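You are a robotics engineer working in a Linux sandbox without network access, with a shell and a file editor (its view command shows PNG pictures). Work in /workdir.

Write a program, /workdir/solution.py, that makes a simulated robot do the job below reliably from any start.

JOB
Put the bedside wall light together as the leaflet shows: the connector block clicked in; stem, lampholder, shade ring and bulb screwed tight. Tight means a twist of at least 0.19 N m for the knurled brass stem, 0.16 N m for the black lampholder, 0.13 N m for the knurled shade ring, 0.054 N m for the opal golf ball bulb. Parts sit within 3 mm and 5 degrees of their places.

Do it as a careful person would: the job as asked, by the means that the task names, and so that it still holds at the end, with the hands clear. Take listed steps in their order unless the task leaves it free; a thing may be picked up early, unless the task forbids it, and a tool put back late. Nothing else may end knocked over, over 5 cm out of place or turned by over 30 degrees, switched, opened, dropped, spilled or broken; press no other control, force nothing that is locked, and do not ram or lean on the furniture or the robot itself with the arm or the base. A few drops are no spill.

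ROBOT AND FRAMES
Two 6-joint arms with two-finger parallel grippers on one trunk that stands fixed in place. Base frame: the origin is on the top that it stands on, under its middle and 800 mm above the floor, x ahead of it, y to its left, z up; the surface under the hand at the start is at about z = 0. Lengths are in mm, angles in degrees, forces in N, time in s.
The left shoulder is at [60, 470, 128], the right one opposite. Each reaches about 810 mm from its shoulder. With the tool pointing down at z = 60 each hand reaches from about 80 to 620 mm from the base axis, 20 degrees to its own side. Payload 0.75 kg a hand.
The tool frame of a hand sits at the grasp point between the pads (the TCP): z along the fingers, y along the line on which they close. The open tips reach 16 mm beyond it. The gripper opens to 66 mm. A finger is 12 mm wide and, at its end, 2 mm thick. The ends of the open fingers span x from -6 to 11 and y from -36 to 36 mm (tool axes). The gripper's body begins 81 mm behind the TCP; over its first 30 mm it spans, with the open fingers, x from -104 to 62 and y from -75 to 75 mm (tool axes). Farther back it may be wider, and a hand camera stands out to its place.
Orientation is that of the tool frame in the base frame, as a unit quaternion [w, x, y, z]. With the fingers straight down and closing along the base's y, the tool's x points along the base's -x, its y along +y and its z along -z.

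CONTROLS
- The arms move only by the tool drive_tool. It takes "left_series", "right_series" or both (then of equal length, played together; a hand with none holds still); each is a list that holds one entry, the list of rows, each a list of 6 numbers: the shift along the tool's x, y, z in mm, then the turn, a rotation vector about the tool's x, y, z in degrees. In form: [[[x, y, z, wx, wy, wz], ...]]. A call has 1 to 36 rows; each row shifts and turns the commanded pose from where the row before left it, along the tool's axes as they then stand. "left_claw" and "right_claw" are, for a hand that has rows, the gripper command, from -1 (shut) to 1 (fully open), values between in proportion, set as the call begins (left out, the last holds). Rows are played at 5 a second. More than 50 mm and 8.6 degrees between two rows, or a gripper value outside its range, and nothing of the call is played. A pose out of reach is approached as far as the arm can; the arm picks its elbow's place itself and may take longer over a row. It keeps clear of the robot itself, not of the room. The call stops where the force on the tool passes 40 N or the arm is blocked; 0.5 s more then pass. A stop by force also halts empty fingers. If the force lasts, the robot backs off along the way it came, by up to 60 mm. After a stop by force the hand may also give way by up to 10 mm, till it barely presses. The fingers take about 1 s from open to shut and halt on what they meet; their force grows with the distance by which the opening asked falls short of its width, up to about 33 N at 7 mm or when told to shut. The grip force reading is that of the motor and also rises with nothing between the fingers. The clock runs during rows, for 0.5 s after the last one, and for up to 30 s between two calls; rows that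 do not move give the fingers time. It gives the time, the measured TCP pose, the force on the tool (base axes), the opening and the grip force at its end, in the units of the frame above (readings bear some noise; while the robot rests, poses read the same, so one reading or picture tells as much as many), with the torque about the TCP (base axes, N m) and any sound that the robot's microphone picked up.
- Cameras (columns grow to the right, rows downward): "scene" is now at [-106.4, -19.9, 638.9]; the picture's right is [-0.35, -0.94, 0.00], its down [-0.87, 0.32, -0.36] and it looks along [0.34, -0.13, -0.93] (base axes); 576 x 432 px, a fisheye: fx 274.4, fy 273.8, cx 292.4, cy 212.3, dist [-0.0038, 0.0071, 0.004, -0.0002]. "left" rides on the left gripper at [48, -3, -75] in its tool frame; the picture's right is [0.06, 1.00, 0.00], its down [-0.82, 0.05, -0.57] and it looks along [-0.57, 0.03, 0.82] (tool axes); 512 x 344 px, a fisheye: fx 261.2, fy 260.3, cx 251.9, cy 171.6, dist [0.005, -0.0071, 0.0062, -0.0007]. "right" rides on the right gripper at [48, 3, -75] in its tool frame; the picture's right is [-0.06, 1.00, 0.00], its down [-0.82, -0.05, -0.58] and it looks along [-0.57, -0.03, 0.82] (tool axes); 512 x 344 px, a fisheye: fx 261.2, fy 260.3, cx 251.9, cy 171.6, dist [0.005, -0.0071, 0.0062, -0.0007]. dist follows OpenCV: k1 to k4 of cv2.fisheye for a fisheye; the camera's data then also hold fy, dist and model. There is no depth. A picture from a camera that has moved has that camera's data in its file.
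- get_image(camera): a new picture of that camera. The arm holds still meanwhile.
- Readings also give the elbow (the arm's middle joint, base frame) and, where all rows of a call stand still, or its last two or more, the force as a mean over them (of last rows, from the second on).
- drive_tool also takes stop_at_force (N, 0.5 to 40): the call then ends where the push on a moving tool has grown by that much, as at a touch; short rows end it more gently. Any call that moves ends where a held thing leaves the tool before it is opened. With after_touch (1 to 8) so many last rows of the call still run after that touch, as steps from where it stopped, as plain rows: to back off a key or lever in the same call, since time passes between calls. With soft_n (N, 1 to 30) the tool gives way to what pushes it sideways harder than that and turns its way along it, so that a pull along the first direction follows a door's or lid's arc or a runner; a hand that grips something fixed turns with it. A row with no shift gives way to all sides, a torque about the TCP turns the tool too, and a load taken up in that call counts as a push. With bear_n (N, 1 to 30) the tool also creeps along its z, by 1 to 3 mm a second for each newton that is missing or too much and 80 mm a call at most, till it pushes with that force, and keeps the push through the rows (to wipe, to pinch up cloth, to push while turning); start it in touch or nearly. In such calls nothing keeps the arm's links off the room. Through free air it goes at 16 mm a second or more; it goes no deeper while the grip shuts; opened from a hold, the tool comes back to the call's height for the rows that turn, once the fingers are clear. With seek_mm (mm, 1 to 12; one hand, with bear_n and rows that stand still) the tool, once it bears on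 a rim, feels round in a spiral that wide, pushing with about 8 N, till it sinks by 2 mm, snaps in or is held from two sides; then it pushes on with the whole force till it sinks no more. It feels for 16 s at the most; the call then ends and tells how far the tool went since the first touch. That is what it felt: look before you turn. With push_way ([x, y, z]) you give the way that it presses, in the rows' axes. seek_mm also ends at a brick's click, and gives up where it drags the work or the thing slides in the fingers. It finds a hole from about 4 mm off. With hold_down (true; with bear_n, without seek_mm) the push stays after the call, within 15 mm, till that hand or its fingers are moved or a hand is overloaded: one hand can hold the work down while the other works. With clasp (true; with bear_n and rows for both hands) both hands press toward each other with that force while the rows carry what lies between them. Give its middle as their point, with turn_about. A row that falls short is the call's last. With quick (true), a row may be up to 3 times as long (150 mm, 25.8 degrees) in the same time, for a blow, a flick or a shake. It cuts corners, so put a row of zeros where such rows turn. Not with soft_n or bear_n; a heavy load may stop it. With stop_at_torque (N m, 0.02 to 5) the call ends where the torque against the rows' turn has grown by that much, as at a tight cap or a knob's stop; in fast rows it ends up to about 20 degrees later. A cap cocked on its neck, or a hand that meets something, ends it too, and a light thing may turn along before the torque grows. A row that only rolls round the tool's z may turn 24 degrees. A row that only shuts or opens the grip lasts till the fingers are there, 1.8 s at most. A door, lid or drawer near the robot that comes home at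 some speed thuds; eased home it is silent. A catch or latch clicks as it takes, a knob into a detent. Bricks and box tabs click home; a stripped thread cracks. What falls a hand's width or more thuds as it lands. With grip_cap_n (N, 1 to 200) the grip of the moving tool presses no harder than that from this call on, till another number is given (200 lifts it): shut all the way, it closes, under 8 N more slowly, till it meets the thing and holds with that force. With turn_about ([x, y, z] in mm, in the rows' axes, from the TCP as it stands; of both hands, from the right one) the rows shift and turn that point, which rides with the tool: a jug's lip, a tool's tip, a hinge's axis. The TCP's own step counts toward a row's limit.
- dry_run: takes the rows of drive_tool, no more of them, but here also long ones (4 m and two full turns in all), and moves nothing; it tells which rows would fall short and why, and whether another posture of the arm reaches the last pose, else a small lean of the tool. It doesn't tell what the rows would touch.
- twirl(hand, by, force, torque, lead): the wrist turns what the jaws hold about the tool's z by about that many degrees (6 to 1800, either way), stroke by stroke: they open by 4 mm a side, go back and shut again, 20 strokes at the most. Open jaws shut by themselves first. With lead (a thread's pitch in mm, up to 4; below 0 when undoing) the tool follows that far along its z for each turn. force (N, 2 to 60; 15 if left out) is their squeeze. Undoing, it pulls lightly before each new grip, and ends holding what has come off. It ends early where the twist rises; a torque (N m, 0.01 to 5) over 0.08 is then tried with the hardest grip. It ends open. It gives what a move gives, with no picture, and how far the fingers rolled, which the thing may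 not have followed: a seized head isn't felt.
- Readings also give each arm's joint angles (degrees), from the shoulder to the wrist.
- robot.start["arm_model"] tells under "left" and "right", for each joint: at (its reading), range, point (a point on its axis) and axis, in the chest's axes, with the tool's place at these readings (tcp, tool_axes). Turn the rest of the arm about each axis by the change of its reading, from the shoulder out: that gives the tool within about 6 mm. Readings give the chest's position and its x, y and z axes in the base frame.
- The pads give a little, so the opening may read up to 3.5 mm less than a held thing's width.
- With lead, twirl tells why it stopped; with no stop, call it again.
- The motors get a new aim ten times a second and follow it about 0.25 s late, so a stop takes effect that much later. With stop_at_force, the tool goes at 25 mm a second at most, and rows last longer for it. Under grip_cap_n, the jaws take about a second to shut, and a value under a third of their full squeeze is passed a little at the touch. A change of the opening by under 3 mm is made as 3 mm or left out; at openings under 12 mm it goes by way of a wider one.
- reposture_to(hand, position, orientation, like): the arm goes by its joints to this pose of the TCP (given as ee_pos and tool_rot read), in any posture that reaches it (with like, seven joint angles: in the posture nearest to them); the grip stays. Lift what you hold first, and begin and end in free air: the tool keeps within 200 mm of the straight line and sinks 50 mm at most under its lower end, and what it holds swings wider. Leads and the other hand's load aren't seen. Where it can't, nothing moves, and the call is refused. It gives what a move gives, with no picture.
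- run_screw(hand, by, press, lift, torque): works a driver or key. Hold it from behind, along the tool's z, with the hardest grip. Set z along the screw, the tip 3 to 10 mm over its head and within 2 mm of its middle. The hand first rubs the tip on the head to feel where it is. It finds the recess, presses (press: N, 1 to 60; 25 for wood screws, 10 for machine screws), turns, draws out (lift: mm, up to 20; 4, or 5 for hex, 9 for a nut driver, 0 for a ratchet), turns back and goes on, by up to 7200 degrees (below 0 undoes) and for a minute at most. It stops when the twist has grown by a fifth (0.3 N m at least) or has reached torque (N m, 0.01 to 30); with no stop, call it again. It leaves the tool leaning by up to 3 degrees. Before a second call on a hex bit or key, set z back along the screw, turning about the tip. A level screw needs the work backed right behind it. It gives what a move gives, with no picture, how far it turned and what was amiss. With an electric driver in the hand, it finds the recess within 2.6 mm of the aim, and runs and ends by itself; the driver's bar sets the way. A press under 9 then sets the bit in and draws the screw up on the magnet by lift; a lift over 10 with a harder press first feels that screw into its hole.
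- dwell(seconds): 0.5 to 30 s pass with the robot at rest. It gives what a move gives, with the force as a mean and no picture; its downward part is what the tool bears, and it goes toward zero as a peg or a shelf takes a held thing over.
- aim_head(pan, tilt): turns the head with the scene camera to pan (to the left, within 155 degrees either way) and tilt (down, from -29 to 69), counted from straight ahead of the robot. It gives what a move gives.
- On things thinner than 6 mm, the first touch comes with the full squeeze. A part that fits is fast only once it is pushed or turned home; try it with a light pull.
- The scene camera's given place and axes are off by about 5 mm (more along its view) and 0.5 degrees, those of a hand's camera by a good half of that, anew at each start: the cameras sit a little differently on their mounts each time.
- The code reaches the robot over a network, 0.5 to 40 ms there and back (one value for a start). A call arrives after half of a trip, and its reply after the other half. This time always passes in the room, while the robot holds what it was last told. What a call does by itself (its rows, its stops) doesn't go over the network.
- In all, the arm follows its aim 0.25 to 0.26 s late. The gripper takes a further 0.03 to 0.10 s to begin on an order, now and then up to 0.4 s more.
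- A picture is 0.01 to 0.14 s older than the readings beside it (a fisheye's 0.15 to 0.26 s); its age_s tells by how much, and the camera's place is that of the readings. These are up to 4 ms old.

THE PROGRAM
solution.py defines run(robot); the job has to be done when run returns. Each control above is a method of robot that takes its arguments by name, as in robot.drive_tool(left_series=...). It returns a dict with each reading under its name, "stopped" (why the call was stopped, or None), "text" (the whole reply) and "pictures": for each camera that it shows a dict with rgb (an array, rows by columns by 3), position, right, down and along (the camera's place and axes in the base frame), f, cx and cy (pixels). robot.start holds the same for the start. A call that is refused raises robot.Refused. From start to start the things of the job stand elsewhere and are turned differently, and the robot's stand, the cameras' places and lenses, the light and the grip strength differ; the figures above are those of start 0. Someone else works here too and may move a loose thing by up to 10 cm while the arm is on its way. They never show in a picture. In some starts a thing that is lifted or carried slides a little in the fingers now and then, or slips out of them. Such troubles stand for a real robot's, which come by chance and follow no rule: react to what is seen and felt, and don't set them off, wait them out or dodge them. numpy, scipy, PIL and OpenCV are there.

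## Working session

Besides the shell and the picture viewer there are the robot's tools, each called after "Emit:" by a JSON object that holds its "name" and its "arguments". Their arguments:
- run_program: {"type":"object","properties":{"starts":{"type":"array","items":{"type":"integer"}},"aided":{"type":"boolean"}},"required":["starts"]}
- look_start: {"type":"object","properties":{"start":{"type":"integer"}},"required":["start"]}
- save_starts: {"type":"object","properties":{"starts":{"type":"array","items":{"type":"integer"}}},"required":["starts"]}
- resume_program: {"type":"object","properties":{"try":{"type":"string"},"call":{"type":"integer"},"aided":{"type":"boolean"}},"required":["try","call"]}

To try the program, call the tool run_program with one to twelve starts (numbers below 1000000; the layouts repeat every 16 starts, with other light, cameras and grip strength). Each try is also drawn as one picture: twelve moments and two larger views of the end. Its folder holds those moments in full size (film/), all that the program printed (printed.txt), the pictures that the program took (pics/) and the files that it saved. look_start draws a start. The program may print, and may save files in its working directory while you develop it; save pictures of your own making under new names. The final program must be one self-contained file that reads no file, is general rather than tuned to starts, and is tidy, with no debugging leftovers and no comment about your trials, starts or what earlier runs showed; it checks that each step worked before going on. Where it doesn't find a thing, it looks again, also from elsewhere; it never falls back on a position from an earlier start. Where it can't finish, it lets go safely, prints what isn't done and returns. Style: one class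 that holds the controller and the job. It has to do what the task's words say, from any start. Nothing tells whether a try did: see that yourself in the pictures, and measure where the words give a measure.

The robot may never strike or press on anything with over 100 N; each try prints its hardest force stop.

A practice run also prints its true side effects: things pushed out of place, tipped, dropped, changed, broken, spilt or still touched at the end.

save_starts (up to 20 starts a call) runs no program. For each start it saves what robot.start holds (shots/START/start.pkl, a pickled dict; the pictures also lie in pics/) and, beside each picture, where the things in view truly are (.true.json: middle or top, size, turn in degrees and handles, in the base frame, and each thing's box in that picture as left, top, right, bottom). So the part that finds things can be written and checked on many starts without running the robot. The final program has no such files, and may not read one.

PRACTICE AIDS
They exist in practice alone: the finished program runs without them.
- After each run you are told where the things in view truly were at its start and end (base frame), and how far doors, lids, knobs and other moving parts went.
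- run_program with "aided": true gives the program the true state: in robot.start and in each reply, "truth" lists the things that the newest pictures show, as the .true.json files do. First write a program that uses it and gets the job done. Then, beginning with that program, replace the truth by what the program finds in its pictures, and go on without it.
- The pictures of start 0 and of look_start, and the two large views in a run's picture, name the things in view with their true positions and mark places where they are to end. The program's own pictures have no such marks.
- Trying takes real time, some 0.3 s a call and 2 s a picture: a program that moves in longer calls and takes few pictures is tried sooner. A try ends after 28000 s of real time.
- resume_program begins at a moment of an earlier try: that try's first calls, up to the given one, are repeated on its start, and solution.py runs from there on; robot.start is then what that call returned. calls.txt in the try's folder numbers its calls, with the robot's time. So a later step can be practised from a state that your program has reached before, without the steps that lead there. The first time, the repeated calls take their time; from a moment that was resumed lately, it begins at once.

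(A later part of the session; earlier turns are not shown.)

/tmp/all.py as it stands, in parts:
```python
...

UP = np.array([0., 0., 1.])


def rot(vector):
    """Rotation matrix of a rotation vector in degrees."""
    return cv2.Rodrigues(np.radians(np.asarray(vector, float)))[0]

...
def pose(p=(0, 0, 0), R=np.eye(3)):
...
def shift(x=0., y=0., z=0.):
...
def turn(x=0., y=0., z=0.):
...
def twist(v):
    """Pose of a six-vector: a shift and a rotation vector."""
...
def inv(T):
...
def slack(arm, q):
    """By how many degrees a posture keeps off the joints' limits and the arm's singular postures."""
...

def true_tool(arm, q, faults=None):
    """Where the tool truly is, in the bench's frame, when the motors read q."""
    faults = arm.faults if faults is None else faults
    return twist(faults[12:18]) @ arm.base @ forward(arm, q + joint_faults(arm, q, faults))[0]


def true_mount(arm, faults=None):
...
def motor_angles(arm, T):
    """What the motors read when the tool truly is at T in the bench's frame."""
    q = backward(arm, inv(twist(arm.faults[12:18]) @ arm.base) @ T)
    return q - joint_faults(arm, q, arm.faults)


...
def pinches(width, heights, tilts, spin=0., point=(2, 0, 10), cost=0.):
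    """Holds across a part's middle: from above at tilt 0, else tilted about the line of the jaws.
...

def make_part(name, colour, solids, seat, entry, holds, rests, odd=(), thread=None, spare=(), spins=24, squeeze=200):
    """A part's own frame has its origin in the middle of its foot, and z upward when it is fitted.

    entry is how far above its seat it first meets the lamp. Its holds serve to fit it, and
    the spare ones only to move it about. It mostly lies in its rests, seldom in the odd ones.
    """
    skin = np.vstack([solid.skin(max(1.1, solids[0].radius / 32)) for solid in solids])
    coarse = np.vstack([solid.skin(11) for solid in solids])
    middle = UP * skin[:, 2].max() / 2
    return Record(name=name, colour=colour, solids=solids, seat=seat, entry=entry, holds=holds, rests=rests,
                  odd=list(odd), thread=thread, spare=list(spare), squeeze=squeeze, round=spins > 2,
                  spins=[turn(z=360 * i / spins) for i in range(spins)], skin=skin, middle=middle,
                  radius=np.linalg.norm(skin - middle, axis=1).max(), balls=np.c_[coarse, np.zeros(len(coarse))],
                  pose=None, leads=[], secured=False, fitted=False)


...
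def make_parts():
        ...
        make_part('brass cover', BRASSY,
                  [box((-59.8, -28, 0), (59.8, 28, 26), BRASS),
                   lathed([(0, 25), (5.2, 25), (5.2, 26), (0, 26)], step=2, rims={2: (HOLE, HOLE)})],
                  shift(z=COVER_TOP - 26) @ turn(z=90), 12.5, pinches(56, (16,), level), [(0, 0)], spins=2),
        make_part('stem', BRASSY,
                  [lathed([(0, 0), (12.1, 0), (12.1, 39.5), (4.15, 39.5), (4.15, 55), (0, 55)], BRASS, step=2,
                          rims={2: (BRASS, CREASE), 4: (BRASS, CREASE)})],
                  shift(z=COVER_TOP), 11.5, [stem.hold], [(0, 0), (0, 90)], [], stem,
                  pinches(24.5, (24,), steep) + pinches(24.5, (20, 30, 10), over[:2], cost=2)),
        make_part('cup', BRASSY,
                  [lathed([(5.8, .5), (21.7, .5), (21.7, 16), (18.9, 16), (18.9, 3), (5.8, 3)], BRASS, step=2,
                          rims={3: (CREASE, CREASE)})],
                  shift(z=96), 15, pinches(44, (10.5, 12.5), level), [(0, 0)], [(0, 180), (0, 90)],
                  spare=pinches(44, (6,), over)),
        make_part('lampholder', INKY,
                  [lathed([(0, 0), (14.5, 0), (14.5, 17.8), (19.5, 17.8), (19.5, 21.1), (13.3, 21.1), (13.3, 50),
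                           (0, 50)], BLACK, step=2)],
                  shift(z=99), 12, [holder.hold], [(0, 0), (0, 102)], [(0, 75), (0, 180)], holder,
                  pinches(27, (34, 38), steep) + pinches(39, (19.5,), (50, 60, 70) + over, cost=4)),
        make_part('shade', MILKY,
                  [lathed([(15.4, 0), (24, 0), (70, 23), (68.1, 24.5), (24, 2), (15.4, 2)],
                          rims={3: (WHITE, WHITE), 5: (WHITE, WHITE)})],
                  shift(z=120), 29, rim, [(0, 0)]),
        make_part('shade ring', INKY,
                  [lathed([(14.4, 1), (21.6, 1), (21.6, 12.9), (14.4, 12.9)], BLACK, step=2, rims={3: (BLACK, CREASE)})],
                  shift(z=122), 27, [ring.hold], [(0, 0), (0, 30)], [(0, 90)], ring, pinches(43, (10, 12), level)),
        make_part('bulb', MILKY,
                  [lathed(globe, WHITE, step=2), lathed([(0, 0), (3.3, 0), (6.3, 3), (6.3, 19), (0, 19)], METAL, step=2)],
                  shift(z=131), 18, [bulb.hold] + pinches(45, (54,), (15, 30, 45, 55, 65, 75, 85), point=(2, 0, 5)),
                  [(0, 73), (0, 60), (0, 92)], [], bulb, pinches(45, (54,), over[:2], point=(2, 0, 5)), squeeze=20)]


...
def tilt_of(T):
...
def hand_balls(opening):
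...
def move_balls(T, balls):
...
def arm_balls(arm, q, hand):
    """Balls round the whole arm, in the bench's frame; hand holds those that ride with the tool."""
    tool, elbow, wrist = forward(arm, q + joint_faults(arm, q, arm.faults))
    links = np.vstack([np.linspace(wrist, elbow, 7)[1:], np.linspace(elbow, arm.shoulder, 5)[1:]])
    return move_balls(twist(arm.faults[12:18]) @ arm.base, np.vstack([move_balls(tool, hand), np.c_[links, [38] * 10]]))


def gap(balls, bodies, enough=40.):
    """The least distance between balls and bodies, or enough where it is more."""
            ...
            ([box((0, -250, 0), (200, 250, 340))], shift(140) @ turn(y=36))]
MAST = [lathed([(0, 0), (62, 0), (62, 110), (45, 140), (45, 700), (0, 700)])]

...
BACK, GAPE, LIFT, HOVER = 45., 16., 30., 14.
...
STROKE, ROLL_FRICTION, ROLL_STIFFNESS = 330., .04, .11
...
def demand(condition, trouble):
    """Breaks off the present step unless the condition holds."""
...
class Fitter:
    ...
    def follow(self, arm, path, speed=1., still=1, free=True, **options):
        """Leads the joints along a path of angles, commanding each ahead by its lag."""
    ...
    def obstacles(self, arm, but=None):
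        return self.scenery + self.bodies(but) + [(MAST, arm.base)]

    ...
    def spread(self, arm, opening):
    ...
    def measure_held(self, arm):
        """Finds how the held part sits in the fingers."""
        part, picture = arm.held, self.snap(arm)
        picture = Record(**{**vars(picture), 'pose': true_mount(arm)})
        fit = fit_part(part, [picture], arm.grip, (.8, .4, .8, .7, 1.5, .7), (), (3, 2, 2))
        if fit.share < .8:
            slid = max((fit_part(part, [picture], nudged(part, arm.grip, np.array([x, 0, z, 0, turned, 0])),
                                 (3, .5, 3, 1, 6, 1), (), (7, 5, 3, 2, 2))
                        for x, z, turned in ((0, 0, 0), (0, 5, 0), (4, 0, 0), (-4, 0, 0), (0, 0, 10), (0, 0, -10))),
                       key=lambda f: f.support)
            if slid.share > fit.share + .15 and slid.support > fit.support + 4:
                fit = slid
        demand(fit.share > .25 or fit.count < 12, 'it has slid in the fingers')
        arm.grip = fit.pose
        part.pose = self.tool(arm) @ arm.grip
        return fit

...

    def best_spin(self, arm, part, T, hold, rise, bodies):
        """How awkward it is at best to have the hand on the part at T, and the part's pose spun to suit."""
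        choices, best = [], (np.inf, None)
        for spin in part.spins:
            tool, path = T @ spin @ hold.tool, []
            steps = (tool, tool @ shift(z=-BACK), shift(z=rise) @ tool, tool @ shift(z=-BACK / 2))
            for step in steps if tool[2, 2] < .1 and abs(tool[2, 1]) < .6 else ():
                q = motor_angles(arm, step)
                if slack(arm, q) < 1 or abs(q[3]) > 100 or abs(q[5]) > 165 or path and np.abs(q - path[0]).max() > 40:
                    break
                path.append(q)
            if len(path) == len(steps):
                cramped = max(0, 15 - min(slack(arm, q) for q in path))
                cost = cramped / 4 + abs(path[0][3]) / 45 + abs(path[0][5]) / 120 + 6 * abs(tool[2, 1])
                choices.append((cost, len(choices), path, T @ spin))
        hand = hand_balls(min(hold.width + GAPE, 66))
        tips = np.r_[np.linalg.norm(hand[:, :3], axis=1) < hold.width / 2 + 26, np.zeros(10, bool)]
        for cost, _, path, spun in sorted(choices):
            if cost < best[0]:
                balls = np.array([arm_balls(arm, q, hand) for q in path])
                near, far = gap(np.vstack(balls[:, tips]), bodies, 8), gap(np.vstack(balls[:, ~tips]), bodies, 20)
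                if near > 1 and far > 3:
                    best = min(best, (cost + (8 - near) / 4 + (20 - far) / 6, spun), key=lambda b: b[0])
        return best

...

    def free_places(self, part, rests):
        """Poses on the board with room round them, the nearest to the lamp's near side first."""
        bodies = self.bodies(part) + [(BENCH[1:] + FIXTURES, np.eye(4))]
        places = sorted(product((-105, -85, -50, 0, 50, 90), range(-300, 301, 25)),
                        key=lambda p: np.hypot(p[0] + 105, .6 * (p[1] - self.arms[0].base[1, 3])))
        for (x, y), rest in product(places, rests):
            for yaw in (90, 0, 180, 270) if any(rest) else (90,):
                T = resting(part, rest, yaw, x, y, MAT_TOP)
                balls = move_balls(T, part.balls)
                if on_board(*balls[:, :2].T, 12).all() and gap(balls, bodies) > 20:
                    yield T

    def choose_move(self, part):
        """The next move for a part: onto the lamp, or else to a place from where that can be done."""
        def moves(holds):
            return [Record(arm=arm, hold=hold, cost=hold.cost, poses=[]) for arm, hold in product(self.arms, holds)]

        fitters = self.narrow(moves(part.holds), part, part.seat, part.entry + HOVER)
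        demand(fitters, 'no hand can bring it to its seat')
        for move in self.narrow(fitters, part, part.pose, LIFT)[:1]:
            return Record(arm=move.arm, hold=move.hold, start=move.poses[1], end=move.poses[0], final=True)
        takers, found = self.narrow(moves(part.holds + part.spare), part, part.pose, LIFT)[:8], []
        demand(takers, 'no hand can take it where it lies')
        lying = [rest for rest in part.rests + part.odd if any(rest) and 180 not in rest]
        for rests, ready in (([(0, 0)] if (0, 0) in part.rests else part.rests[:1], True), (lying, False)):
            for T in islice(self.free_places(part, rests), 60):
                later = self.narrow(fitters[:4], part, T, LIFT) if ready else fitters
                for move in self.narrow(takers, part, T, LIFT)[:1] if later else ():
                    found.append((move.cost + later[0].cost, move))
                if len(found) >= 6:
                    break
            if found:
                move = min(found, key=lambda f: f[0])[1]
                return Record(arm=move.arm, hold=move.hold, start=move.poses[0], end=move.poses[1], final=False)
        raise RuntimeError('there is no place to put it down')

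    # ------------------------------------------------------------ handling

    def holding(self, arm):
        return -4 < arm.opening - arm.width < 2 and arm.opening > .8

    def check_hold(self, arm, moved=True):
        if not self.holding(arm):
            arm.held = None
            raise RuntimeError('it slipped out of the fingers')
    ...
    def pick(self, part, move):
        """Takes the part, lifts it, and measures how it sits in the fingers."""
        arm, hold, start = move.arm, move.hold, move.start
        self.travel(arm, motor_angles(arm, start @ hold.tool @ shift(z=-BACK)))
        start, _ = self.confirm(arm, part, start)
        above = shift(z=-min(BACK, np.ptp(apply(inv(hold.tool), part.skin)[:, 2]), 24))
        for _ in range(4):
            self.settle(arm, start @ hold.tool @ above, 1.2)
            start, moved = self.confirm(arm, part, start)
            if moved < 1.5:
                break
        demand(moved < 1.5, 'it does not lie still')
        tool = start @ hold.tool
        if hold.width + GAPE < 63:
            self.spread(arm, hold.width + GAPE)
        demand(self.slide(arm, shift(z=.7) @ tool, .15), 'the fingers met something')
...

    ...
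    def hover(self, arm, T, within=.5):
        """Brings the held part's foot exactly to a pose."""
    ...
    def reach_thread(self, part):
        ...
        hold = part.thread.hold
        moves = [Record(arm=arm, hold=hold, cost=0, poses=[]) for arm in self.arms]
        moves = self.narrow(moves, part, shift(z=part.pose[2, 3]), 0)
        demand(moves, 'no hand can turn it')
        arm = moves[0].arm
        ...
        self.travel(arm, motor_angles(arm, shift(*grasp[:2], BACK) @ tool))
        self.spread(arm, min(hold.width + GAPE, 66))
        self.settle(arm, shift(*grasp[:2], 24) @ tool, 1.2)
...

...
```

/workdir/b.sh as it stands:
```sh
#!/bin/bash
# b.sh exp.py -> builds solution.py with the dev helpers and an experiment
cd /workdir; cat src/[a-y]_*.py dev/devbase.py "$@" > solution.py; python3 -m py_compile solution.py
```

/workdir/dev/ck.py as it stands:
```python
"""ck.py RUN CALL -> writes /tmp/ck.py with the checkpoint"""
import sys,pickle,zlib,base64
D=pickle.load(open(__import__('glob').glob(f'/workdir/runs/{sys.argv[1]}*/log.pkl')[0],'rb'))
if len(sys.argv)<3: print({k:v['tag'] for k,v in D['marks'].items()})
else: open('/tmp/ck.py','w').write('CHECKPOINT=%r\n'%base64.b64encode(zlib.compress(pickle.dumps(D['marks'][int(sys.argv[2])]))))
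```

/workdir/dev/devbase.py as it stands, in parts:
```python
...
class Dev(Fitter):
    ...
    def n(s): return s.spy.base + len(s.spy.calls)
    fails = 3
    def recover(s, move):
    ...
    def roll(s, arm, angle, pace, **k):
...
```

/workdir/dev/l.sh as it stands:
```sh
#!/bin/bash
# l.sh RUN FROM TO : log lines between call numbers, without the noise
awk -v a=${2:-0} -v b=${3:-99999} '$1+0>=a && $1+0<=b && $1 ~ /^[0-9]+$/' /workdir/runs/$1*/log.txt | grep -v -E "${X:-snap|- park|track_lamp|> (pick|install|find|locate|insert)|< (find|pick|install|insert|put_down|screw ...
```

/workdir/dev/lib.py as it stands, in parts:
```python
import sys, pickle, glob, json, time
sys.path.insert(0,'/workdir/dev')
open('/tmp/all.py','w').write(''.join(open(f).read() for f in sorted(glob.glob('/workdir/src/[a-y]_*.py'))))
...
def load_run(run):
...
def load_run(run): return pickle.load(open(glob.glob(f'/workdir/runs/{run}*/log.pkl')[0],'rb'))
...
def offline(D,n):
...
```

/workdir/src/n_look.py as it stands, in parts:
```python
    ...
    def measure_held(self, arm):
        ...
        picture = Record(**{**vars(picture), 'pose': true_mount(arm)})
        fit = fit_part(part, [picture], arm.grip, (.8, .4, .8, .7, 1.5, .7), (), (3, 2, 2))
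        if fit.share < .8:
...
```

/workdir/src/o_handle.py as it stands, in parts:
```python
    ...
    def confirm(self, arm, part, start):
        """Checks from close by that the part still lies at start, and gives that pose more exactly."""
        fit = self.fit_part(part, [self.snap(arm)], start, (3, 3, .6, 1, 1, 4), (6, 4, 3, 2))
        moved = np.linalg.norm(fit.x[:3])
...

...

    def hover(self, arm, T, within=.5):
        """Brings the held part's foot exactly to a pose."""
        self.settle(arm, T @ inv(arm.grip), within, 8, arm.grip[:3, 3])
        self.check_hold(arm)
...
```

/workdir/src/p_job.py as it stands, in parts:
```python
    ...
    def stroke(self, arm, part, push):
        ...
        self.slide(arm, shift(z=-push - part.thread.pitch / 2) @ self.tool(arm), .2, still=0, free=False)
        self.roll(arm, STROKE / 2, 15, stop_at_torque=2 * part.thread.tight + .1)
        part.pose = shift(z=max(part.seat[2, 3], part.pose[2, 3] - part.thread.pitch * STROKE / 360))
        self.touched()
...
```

View /tmp/a.png

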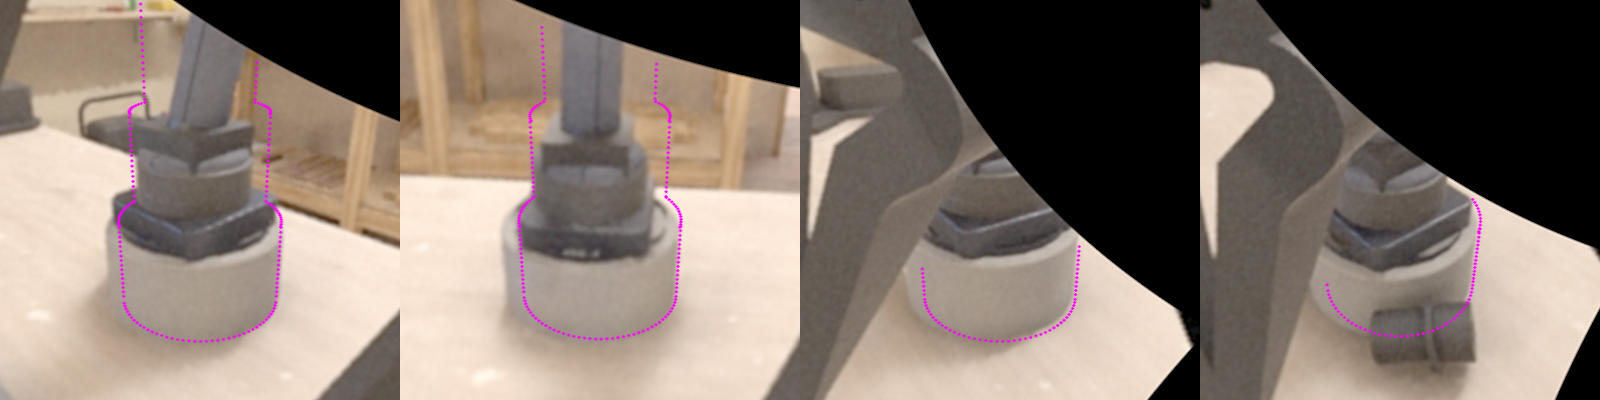

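```bash
cd /workdir; cat > dev/ed.py <<'E'
def sub(p,a,b,n=1):
    p='/workdir/'+(p if '/' in p else 'src/'+p+'.py'); s=open(p).read(); assert s.count(a)==n,(p,a,s.count(a)); open(p,'w').write(s.replace(a,b))
def between(p,a,b,new):
    p='/workdir/'+(p if '/' in p else 'src/'+p+'.py'); s=open(p).read(); i=s.index(a); j=s.index(b,i+1) if b else len(s); open(p,'w').write(s[:i]+new+s[j:])
E
python3 - <<'E'
exec(open('/workdir/dev/ed.py').read())
sub('e_room',"(62, 0), (62, 110), (45, 140), (45, 700)","(50, 0), (50, 58), (42, 62), (42, 700)")
sub('m_motion',"[(MAST, arm.base)]","[(MAST, true_base(arm, arm.faults))]")
sub('c_arm','''def true_tool(arm''','''def true_base(arm, faults):
    return twist(faults[12:18]) @ arm.base


def true_tool(arm''')
sub('c_arm',"twist(faults[12:18]) @ arm.base @ forward","true_base(arm, faults) @ forward")
sub('c_arm',"inv(twist(arm.faults[12:18]) @ arm.base)","inv(true_base(arm, arm.faults))")
sub('e_room',"move_balls(twist(arm.faults[12:18]) @ arm.base,","move_balls(true_base(arm, arm.faults),")
sub('d_shapes','''def make_part(name''','''def endwise(length):
    """Holds on the two ends of a round part."""
    return [Record(tool=shift(z=length / 2) @ turn(x=side) @ shift(-2, 0, -10), width=length, tilt=90, cost=10)
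            for side in (-90, 90)]


def make_part(name''')
sub('d_shapes',"pinches(24.5, (20, 30, 10), over[:2], cost=2))","pinches(24.5, (20, 30, 10), over[:2], cost=2) + endwise(55))")
sub('d_shapes',"spare=pinches(44, (6,), over))","spare=pinches(44, (6,), over) + endwise(16))")
sub('d_shapes',"(50, 60, 70) + over, cost=4))","(50, 60, 70) + over, cost=4) + endwise(50))")
sub('d_shapes',"ring, pinches(43, (10, 12), level))","ring,\n                  pinches(43, (10, 12), level) + endwise(13))")
between('o_handle',"    def best_spin(","    def free_places(",'''    def best_spin(self, move, part, T, rise):
        """How awkward it is at best to have the hand on the part at T, and the part's pose spun to suit."""
        arm, choices, best = move.arm, [], (np.inf, None)
        for spin in part.spins:
            tool, path = T @ spin @ move.hold.tool, []
            steps = (tool, tool @ shift(z=-BACK), shift(z=rise) @ tool, tool @ shift(z=-BACK / 2))
            for step in steps if tool[2, 2] < .1 and abs(tool[2, 1]) < .6 else ():
                q = motor_angles(arm, step)
                if slack(arm, q) < 1 or abs(q[3]) > 100 or abs(q[5]) > 165 or path and np.abs(q - path[0]).max() > 40:
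                    break
                path.append(q)
            if len(path) == len(steps):
                cramped = max(0, 15 - min(slack(arm, q) for q in path))
                cost = cramped / 4 + abs(path[0][3]) / 45 + abs(path[0][5]) / 120 + 6 * abs(tool[2, 1])
                choices.append((cost, len(choices), path, T @ spin))
        hand, bodies = hand_balls(move.opening), self.obstacles(arm, part)
        tips = np.r_[np.linalg.norm(hand[:, :3], axis=1) < move.opening / 2 + 18, np.zeros(10, bool)]
        for cost, _, path, spun in sorted(choices):
            if cost < best[0]:
                balls = np.array([arm_balls(arm, q, hand) for q in path])
                near, far = gap(np.vstack(balls[:, tips]), bodies, 8), gap(np.vstack(balls[:, ~tips]), bodies, 20)
                if near > 1 and far > 3:
                    best = min(best, (cost + (8 - near) / 4 + (20 - far) / 6, spun), key=lambda b: b[0])
        return best

    def moves(self, holds, gape=GAPE):
        return [Record(arm=arm, hold=hold, opening=min(hold.width + gape, 66), cost=hold.cost, poses=[])
                for arm, hold in product(self.arms, holds)]

    def narrow(self, moves, part, T, rise=LIFT):
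        """Those of the moves, best first, whose hold also serves with the part at T."""
        kept = []
        for move in moves:
            cost, spun = self.best_spin(move, part, T, rise)
            if spun is not None:
                kept.append(altered(move, cost=move.cost + cost, poses=move.poses + [spun]))
        return sorted(kept, key=lambda move: move.cost)

''')
between('o_handle',"    def choose_move(","    # ------------------------------------------------------------ handling",'''    def choose_move(self, part):
        """The next move for a part: onto the lamp, or else to a place from where that can be done."""
        fitters = self.narrow(self.moves(part.holds), part, part.seat, part.entry + HOVER)
        demand(fitters, 'no hand can bring it to its seat')
        for move in self.narrow(fitters, part, part.pose)[:1]:
            return altered(move, start=move.poses[1], end=move.poses[0], final=True)
        lying = [rest for rest in part.rests + part.odd if any(rest) and 180 not in rest]
        for gape in (GAPE, GAPE / 2):
            takers, found = self.narrow(self.moves(part.holds + part.spare, gape), part, part.pose)[:8], []
            for rests, ready in ((part.rests[:1], True), (lying, False)) if takers else ():
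                for T in islice(self.free_places(part, rests), 60):
                    later = self.narrow(fitters[:4], part, T) if ready else fitters
                    found += [altered(move, cost=move.cost + later[0].cost)
                              for move in (self.narrow(takers, part, T)[:1] if later else ())]
                    if len(found) >= 6:
                        break
                if found:
                    move = min(found, key=lambda move: move.cost)
                    return altered(move, start=move.poses[0], end=move.poses[1], final=False)
        raise RuntimeError('no hand can take it from where it lies')

''')
sub('o_handle','''        if hold.width + GAPE < 63:
            self.spread(arm, hold.width + GAPE)''','''        if move.opening < 63:
            self.spread(arm, move.opening)''')
sub('p_job','''        moves = [Record(arm=arm, hold=hold, cost=0, poses=[]) for arm in self.arms]
        moves = self.narrow(moves, part, shift(z=part.pose[2, 3]), 0)
''','''        moves = self.narrow(self.moves([hold]), part, shift(z=part.pose[2, 3]), 0)
''')
sub('p_job',"self.spread(arm, min(hold.width + GAPE, 66))","self.spread(arm, moves[0].opening)")
sub('n_look',"        picture = Record(**{**vars(picture), 'pose': true_mount(arm)})\n","        picture = altered(picture, pose=true_mount(arm))\n")
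sub('a_geom','''UP = np.array([0., 0., 1.])
''','''UP = np.array([0., 0., 1.])


def altered(record, **changes):
    return Record(**{**vars(record), **changes})
''')
E
cat > /tmp/t.py <<'E'
exec(open('/workdir/dev/lib.py').read())
D=load_run('014'); s=offline(D,340); p=s.parts[4]; t=time.time()
m=s.choose_move(p); print(m.arm.hand,m.hold.tilt,m.hold.width,m.opening,m.cost,m.start@m.hold.tool,m.end,time.time()-t)
E
python3 /tmp/t.py
```

```text
left 90 50 66.0 18.60541537718702 [[  -0.5    -0.72   -0.48 -230.4 ]
 [  -0.72    0.65   -0.24   71.92]
 [   0.49    0.22   -0.84   25.96]
 [   0.      0.      0.      1.  ]] [[  -1.     -0.     -0.   -105.  ]
 [   0.     -0.26   -0.97   49.15]
 [   0.     -0.97    0.26   26.23]
 [   0.      0.      0.      1.  ]] 2.3318612575531006
```

```bash
cd /workdir; python3 - <<'E'
exec(open('/workdir/dev/ed.py').read())
sub('o_handle',"if any(rest) and 180 not in rest]","if any(rest) and 180 not in rest][:1]")
E
python3 dev/ck.py 014 332; ./b.sh /tmp/ck.py
```

```text
(no output)
```

Emit:
{"name": "resume_program", "arguments": {"try": "014_start0", "call": 332, "aided": true}}

```text
start 0: the program ran to its end; ended at 623 s after 2 calls; force stops 0; side effects: none; picture: runs/015_start0/film.png
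truly, at the start (base frame, mm): brass wall light cover middle [245.0, 200.0, 25.0], turned -90.0 degrees; brass lampholder cup middle [325.0, 123.0, 20.0], turned -23.0 degrees; enamel dish shade middle [305.0, -205.0, 25.0], turned -90.0 degrees; lever connector block middle [151.0, 187.0, 19.0], turned -117.0 degrees; knurled brass stem middle [154.0, 0.0, 25.0], turned -1.0 degrees; black lampholder middle [361.0, 205.0, 31.0], turned 139.0 degrees; knurled shade ring middle [261.0, -323.0, 19.0], turned -8.0 degrees; opal golf ball bulb middle [370.0, -323.0, 30.0], turned 170.0 degrees; arbor press ram middle [475.0, -330.0, 190.0], slid to -0.0 (shut 0.0, open 40.0); fluted dowel middle [475.0, -330.0, 82.0], slid to 0.0 (shut 0.0, open 25.0); arbor press lever middle [525.0, -378.0, 308.0], turned to -0.0 degrees (shut 0.0, open 100.0); oak wall light pattress middle [260.0, -10.0, 40.0], turned -90.0 degrees; dowel joint block middle [475.0, -330.0, 50.0], turned -90.0 degrees; wall kit board middle [260.0, -10.0, 14.0], turned -90.0 degrees; bedside wall light leaflet middle [524.0, 12.0, 133.0], turned -90.0 degrees; glue gun switch middle [250.0, -620.0, 149.0], turned to -8.0 degrees (shut -8.0, open 8.0)
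truly, at the end (base frame, mm): brass wall light cover middle [252.0, 0.0, 43.0], turned -90.0 degrees; brass lampholder cup middle [305.0, 113.0, 20.0], turned -24.0 degrees; enamel dish shade middle [299.0, -196.0, 25.0], turned -90.0 degrees; knurled brass stem middle [253.0, 1.0, 83.0], turned 126.0 degrees; black lampholder middle [352.0, 211.0, 31.0], turned -174.0 degrees; knurled shade ring middle [255.0, -313.0, 19.0], turned -8.0 degrees; opal golf ball bulb middle [364.0, -315.0, 30.0], turned -170.0 degrees; oak wall light pattress middle [253.0, 1.0, 40.0], turned -90.0 degrees; wall kit board middle [254.0, -1.0, 14.0], turned -90.0 degrees; bedside wall light leaflet middle [524.0, 12.0, 133.0], turned -90.0 degrees; glue gun switch middle [250.0, -620.0, 149.0], turned to -8.0 degrees (shut -8.0, open 8.0); arbor press ram middle [475.0, -330.0, 190.0], slid to -0.0 (shut 0.0, open 40.0)
truly, parts that move: arbor press ram slides from 0 (shut) to 40 (open) mm: -0 at the start, -0 to -0 on the way, -0 at the end; fluted dowel slides from 0 (shut) to 25 (open) mm: 0 at the start, 0 to 0 on the way, 0 at the end; arbor press lever turns from 0 (shut) to 100 (open) degrees: -0 at the start, -0 to -0 on the way, -0 at the end; glue gun switch turns from -8 (shut) to 8 (open) degrees: -8 at the start, -8 to -8 on the way, -8 at the end; drill driver chuck turns from 0 (shut) to 360 (open) degrees: -0 at the start, -0 to -0 on the way, -0 at the end; drill driver trigger slides from 0 (shut) to 8 (open) mm: -0 at the start, -0 to -0 on the way, -0 at the end; laser level switch turns from -8 (shut) to 8 (open) degrees: -8 at the start, -8 to -8 on the way, -8 at the end; glue gun trigger slides from 0 (shut) to 12 (open) mm: -0 at the start, -0 to -0 on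 the way, -0 at the end
connector block: fitted
brass cover: fitted
stem: fitted
cup: fitted
lampholder: the arm has no free way
lampholder: the arm has no free way
lampholder: the arm has no free way
Stopped: dev: too many setbacks.
The left arm is not parked: the arm has no free way.
Not done: lampholder, shade, shade ring, bulb.
```

```bash
cd /workdir; python3 - <<'E'
exec(open('/workdir/dev/ed.py').read())
sub('o_handle',"(3, 3, .6, 1, 1, 4), (6, 4, 3, 2))","(3, 3, .2, .7, .7, 4), (6, 4, 3, 2))")
sub('n_look',"(.8, .4, .8, .7, 1.5, .7), (), (3, 2, 2))","(.8, .3, .15, .4, 1., .5), (), (3, 2, 2))")
sub('o_handle',"def hover(self, arm, T, within=.5):","def hover(self, arm, T, within=.8):")
sub('o_handle',"within, 8, arm.grip","within, 5, arm.grip")
sub('p_job','''        self.roll(arm, STROKE / 2, 15, stop_at_torque=2 * part.thread.tight + .1)
''','''        tool, limit = self.tool(arm), 2 * part.thread.tight + .1
        if np.hypot(*tool[:2, 3]) < 1.6 and tilt_of(tool) > 178:
            self.roll(arm, STROKE / 2, 15, stop_at_torque=limit)
        else:
            angles = np.linspace(0, STROKE / 2 - arm.sense * arm.q[5], 23)[1:]
            path = [motor_angles(arm, turn(z=-angle) @ tool) for angle in angles]
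            self.follow(arm, path, 1.4, still=0, free=False, stop_at_torque=limit)
''')
sub('dev/devbase.py','fails = 3','fails = 5')
E
./b.sh
```

```text
(no output)
```

Emit:
{"name": "run_program", "arguments": {"starts": [0,3,1], "aided": true}}

```text
start 0: the program ran to its end; ended at 604 s after 377 calls; force stops 0; side effects: none; picture: runs/016_start0/film.png
truly, at the start (base frame, mm): brass wall light cover middle [245.0, 200.0, 25.0], turned -90.0 degrees; brass lampholder cup middle [325.0, 123.0, 20.0], turned -23.0 degrees; enamel dish shade middle [305.0, -205.0, 25.0], turned -90.0 degrees; lever connector block middle [151.0, 187.0, 19.0], turned -117.0 degrees; knurled brass stem middle [154.0, 0.0, 25.0], turned -1.0 degrees; black lampholder middle [361.0, 205.0, 31.0], turned 139.0 degrees; knurled shade ring middle [261.0, -323.0, 19.0], turned -8.0 degrees; opal golf ball bulb middle [370.0, -323.0, 30.0], turned 170.0 degrees; arbor press ram middle [475.0, -330.0, 190.0], slid to -0.0 (shut 0.0, open 40.0); fluted dowel middle [475.0, -330.0, 82.0], slid to 0.0 (shut 0.0, open 25.0); arbor press lever middle [525.0, -378.0, 308.0], turned to -0.0 degrees (shut 0.0, open 100.0); oak wall light pattress middle [260.0, -10.0, 40.0], turned -90.0 degrees; dowel joint block middle [475.0, -330.0, 50.0], turned -90.0 degrees; wall kit board middle [260.0, -10.0, 14.0], turned -90.0 degrees; bedside wall light leaflet middle [524.0, 12.0, 133.0], turned -90.0 degrees; glue gun switch middle [250.0, -620.0, 149.0], turned to -8.0 degrees (shut -8.0, open 8.0)
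truly, at the end (base frame, mm): brass wall light cover middle [245.0, 200.0, 25.0], turned -90.0 degrees; brass lampholder cup middle [325.0, 123.0, 20.0], turned -23.0 degrees; enamel dish shade middle [305.0, -205.0, 25.0], turned -90.0 degrees; lever connector block middle [260.0, 22.0, 39.0], turned -90.0 degrees; knurled brass stem middle [154.0, -1.0, 25.0], turned -92.0 degrees; black lampholder middle [361.0, 205.0, 31.0], turned 140.0 degrees; knurled shade ring middle [261.0, -323.0, 19.0], turned -8.0 degrees; opal golf ball bulb middle [370.0, -323.0, 30.0], turned 172.0 degrees; drill driver chuck middle [337.0, 410.0, 208.0], turned to -0.0 degrees (shut 0.0, open 360.0); glue gun switch middle [250.0, -620.0, 149.0], turned to -8.0 degrees (shut -8.0, open 8.0); oak wall light pattress middle [260.0, -12.0, 40.0], turned -90.0 degrees; wall kit board middle [260.0, -11.0, 14.0], turned -90.0 degrees
truly, parts that move: arbor press ram slides from 0 (shut) to 40 (open) mm: -0 at the start, -0 to -0 on the way, -0 at the end; fluted dowel slides from 0 (shut) to 25 (open) mm: 0 at the start, 0 to 0 on the way, 0 at the end; arbor press lever turns from 0 (shut) to 100 (open) degrees: -0 at the start, -0 to -0 on the way, -0 at the end; glue gun switch turns from -8 (shut) to 8 (open) degrees: -8 at the start, -8 to -8 on the way, -8 at the end; drill driver trigger slides from 0 (shut) to 8 (open) mm: -0 at the start, -0 to -0 on the way, -0 at the end; drill driver battery release button slides from 0 (shut) to 4 (open) mm: -0 at the start, -0 to -0 on the way, -0 at the end; glue gun trigger slides from 0 (shut) to 12 (open) mm: -0 at the start, -0 to -0 on the way, -0 at the end; drill driver chuck turns from 0 (shut) to 360 (open) degrees: -0 at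 the start, -0 to -0 on the way, -0 at the end
connector block: it did not click in
connector block: it did not click in
connector block: it did not click in
connector block: it did not click in
connector block: it did not click in
Stopped: dev: too many setbacks.
Not done: connector block, brass cover, stem, cup, lampholder, shade, shade ring, bulb.

start 3: the program ran to its end; ended at 466 s after 294 calls; force stops 0; side effects: none; picture: runs/016_start3/film.png
truly, at the start (base frame, mm): brass wall light cover middle [257.0, 160.0, 25.0], turned 98.0 degrees; brass lampholder cup middle [335.0, 150.0, 20.0], turned -90.0 degrees; enamel dish shade middle [305.0, -205.0, 25.0], turned -90.0 degrees; lever connector block middle [172.0, 269.0, 19.0], turned -147.0 degrees; knurled brass stem middle [189.0, 205.0, 25.0], turned 11.0 degrees; black lampholder middle [357.0, 209.0, 31.0], turned -57.0 degrees; knurled shade ring middle [180.0, -170.0, 19.0], turned -90.0 degrees; opal golf ball bulb middle [395.0, -330.0, 35.0], turned 123.0 degrees; arbor press ram middle [475.0, -330.0, 190.0], slid to -0.0 (shut 0.0, open 40.0); oak wall light pattress middle [260.0, -10.0, 40.0], turned -90.0 degrees; wall kit board middle [260.0, -10.0, 14.0], turned -90.0 degrees; drill driver chuck middle [337.0, 410.0, 208.0], turned to -0.0 degrees (shut 0.0, open 360.0); bedside wall light leaflet middle [536.0, -14.0, 133.0], turned -92.0 degrees; laser level switch middle [540.0, 300.0, 88.0], turned to -8.0 degrees (shut -8.0, open 8.0); drill driver trigger middle [432.0, 410.0, 160.0], slid to -0.0 (shut 0.0, open 8.0); arbor press lever middle [525.0, -378.0, 308.0], turned to -0.0 degrees (shut 0.0, open 100.0)
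truly, at the end (base frame, mm): brass wall light cover middle [257.0, 160.0, 25.0], turned 98.0 degrees; brass lampholder cup middle [335.0, 150.0, 20.0], turned -90.0 degrees; enamel dish shade middle [305.0, -205.0, 25.0], turned -90.0 degrees; lever connector block middle [259.0, 23.0, 45.0], turned -90.0 degrees; knurled brass stem middle [190.0, 202.0, 25.0], turned -76.0 degrees; black lampholder middle [361.0, 211.0, 31.0], turned -14.0 degrees; knurled shade ring middle [180.0, -170.0, 19.0], turned -90.0 degrees; opal golf ball bulb middle [395.0, -330.0, 35.0], turned 128.0 degrees; drill driver chuck middle [337.0, 410.0, 208.0], turned to -0.0 degrees (shut 0.0, open 360.0); glue gun switch middle [250.0, -620.0, 149.0], turned to -8.0 degrees (shut -8.0, open 8.0); oak wall light pattress middle [259.0, -11.0, 48.0], turned -90.0 degrees; wall kit board middle [260.0, -10.0, 14.0], turned -90.0 degrees; glue gun middle [236.0, -596.0, 73.0], turned -150.0 degrees
truly, parts that move: arbor press ram slides from 0 (shut) to 40 (open) mm: -0 at the start, -0 to -0 on the way, -0 at the end; drill driver chuck turns from 0 (shut) to 360 (open) degrees: -0 at the start, -0 to -0 on the way, -0 at the end; laser level switch turns from -8 (shut) to 8 (open) degrees: -8 at the start, -8 to -8 on the way, -8 at the end; drill driver trigger slides from 0 (shut) to 8 (open) mm: -0 at the start, -0 to -0 on the way, -0 at the end; arbor press lever turns from 0 (shut) to 100 (open) degrees: -0 at the start, -0 to -0 on the way, -0 at the end; drill driver direction switch slides from 0 (shut) to 8 (open) mm: 0 at the start, 0 to 0 on the way, 0 at the end; glue gun switch turns from -8 (shut) to 8 (open) degrees: -8 at the start, -8 to -8 on the way, -8 at the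 end; drill driver battery release button slides from 0 (shut) to 4 (open) mm: -0 at the start, -0 to -0 on the way, -0 at the end
connector block: it did not click in
connector block: it did not click in
connector block: it does not go in
connector block: the pattress can not be made out
connector block: the pattress can not be made out
Stopped: dev: too many setbacks.
Not done: connector block, brass cover, stem, cup, lampholder, shade, shade ring, bulb.

start 1: the program ran to its end; ended at 393 s after 217 calls; force stops 0; side effects: none; picture: runs/016_start1/film.png
truly, at the start (base frame, mm): brass wall light cover middle [295.0, 150.0, 25.0], turned -90.0 degrees; brass lampholder cup middle [414.0, -69.0, 20.0], turned -148.0 degrees; enamel dish shade middle [355.0, -255.0, 25.0], turned -90.0 degrees; lever connector block middle [237.0, 212.0, 19.0], turned 155.0 degrees; knurled brass stem middle [236.0, 155.0, 25.0], turned 102.0 degrees; black lampholder middle [414.0, 156.0, 31.0], turned -85.0 degrees; knurled shade ring middle [228.0, -149.0, 19.0], turned -91.0 degrees; opal golf ball bulb middle [317.0, -378.0, 30.0], turned -152.0 degrees; arbor press ram middle [525.0, -380.0, 190.0], slid to -0.0 (shut 0.0, open 40.0); arbor press lever middle [575.0, -428.0, 308.0], turned to -0.0 degrees (shut 0.0, open 100.0); fluted dowel middle [525.0, -380.0, 82.0], slid to 0.0 (shut 0.0, open 25.0); dowel joint block middle [525.0, -380.0, 50.0], turned -90.0 degrees; glue gun switch middle [300.0, -670.0, 149.0], turned to -8.0 degrees (shut -8.0, open 8.0); glue gun trigger middle [291.0, -654.0, 85.0], slid to -0.0 (shut 0.0, open 12.0); drill driver chuck middle [387.0, 360.0, 208.0], turned to -0.0 degrees (shut 0.0, open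 360.0); oak wall light pattress middle [310.0, -60.0, 40.0], turned -90.0 degrees
truly, at the end (base frame, mm): brass wall light cover middle [295.0, 150.0, 25.0], turned -90.0 degrees; brass lampholder cup middle [414.0, -69.0, 20.0], turned -148.0 degrees; enamel dish shade middle [355.0, -255.0, 25.0], turned -90.0 degrees; lever connector block middle [311.0, -28.0, 40.0], turned 90.0 degrees; knurled brass stem middle [239.0, 156.0, 25.0], turned 19.0 degrees; black lampholder middle [418.0, 156.0, 31.0], turned -42.0 degrees; knurled shade ring middle [228.0, -149.0, 19.0], turned -91.0 degrees; opal golf ball bulb middle [317.0, -378.0, 30.0], turned -152.0 degrees; drill driver chuck middle [387.0, 360.0, 208.0], turned to -0.0 degrees (shut 0.0, open 360.0); opened caulk cartridge middle [309.0, 447.0, 29.0], turned -94.0 degrees; oak wall light pattress middle [311.0, -61.0, 40.0], turned -90.0 degrees
truly, parts that move: arbor press ram slides from 0 (shut) to 40 (open) mm: -0 at the start, -0 to -0 on the way, -0 at the end; arbor press lever turns from 0 (shut) to 100 (open) degrees: -0 at the start, -0 to -0 on the way, -0 at the end; fluted dowel slides from 0 (shut) to 25 (open) mm: 0 at the start, 0 to 0 on the way, 0 at the end; glue gun switch turns from -8 (shut) to 8 (open) degrees: -8 at the start, -8 to -8 on the way, -8 at the end; glue gun trigger slides from 0 (shut) to 12 (open) mm: -0 at the start, -0 to -0 on the way, -0 at the end; drill driver chuck turns from 0 (shut) to 360 (open) degrees: -0 at the start, -0 to -0 on the way, -0 at the end; drill driver trigger slides from 0 (shut) to 8 (open) mm: -0 at the start, -0 to -0 on the way, -0 at the end; laser level switch turns from -8 (shut) to 8 (open) degrees: -8 at the start,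 -8 to -8 on the way, -8 at the end
connector block: it did not click in
connector block: it did not click in
connector block: the fingers met something
connector block: the fingers met something
connector block: it did not click in
Stopped: dev: too many setbacks.
Not done: connector block, brass cover, stem, cup, lampholder, shade, shade ring, bulb.
```

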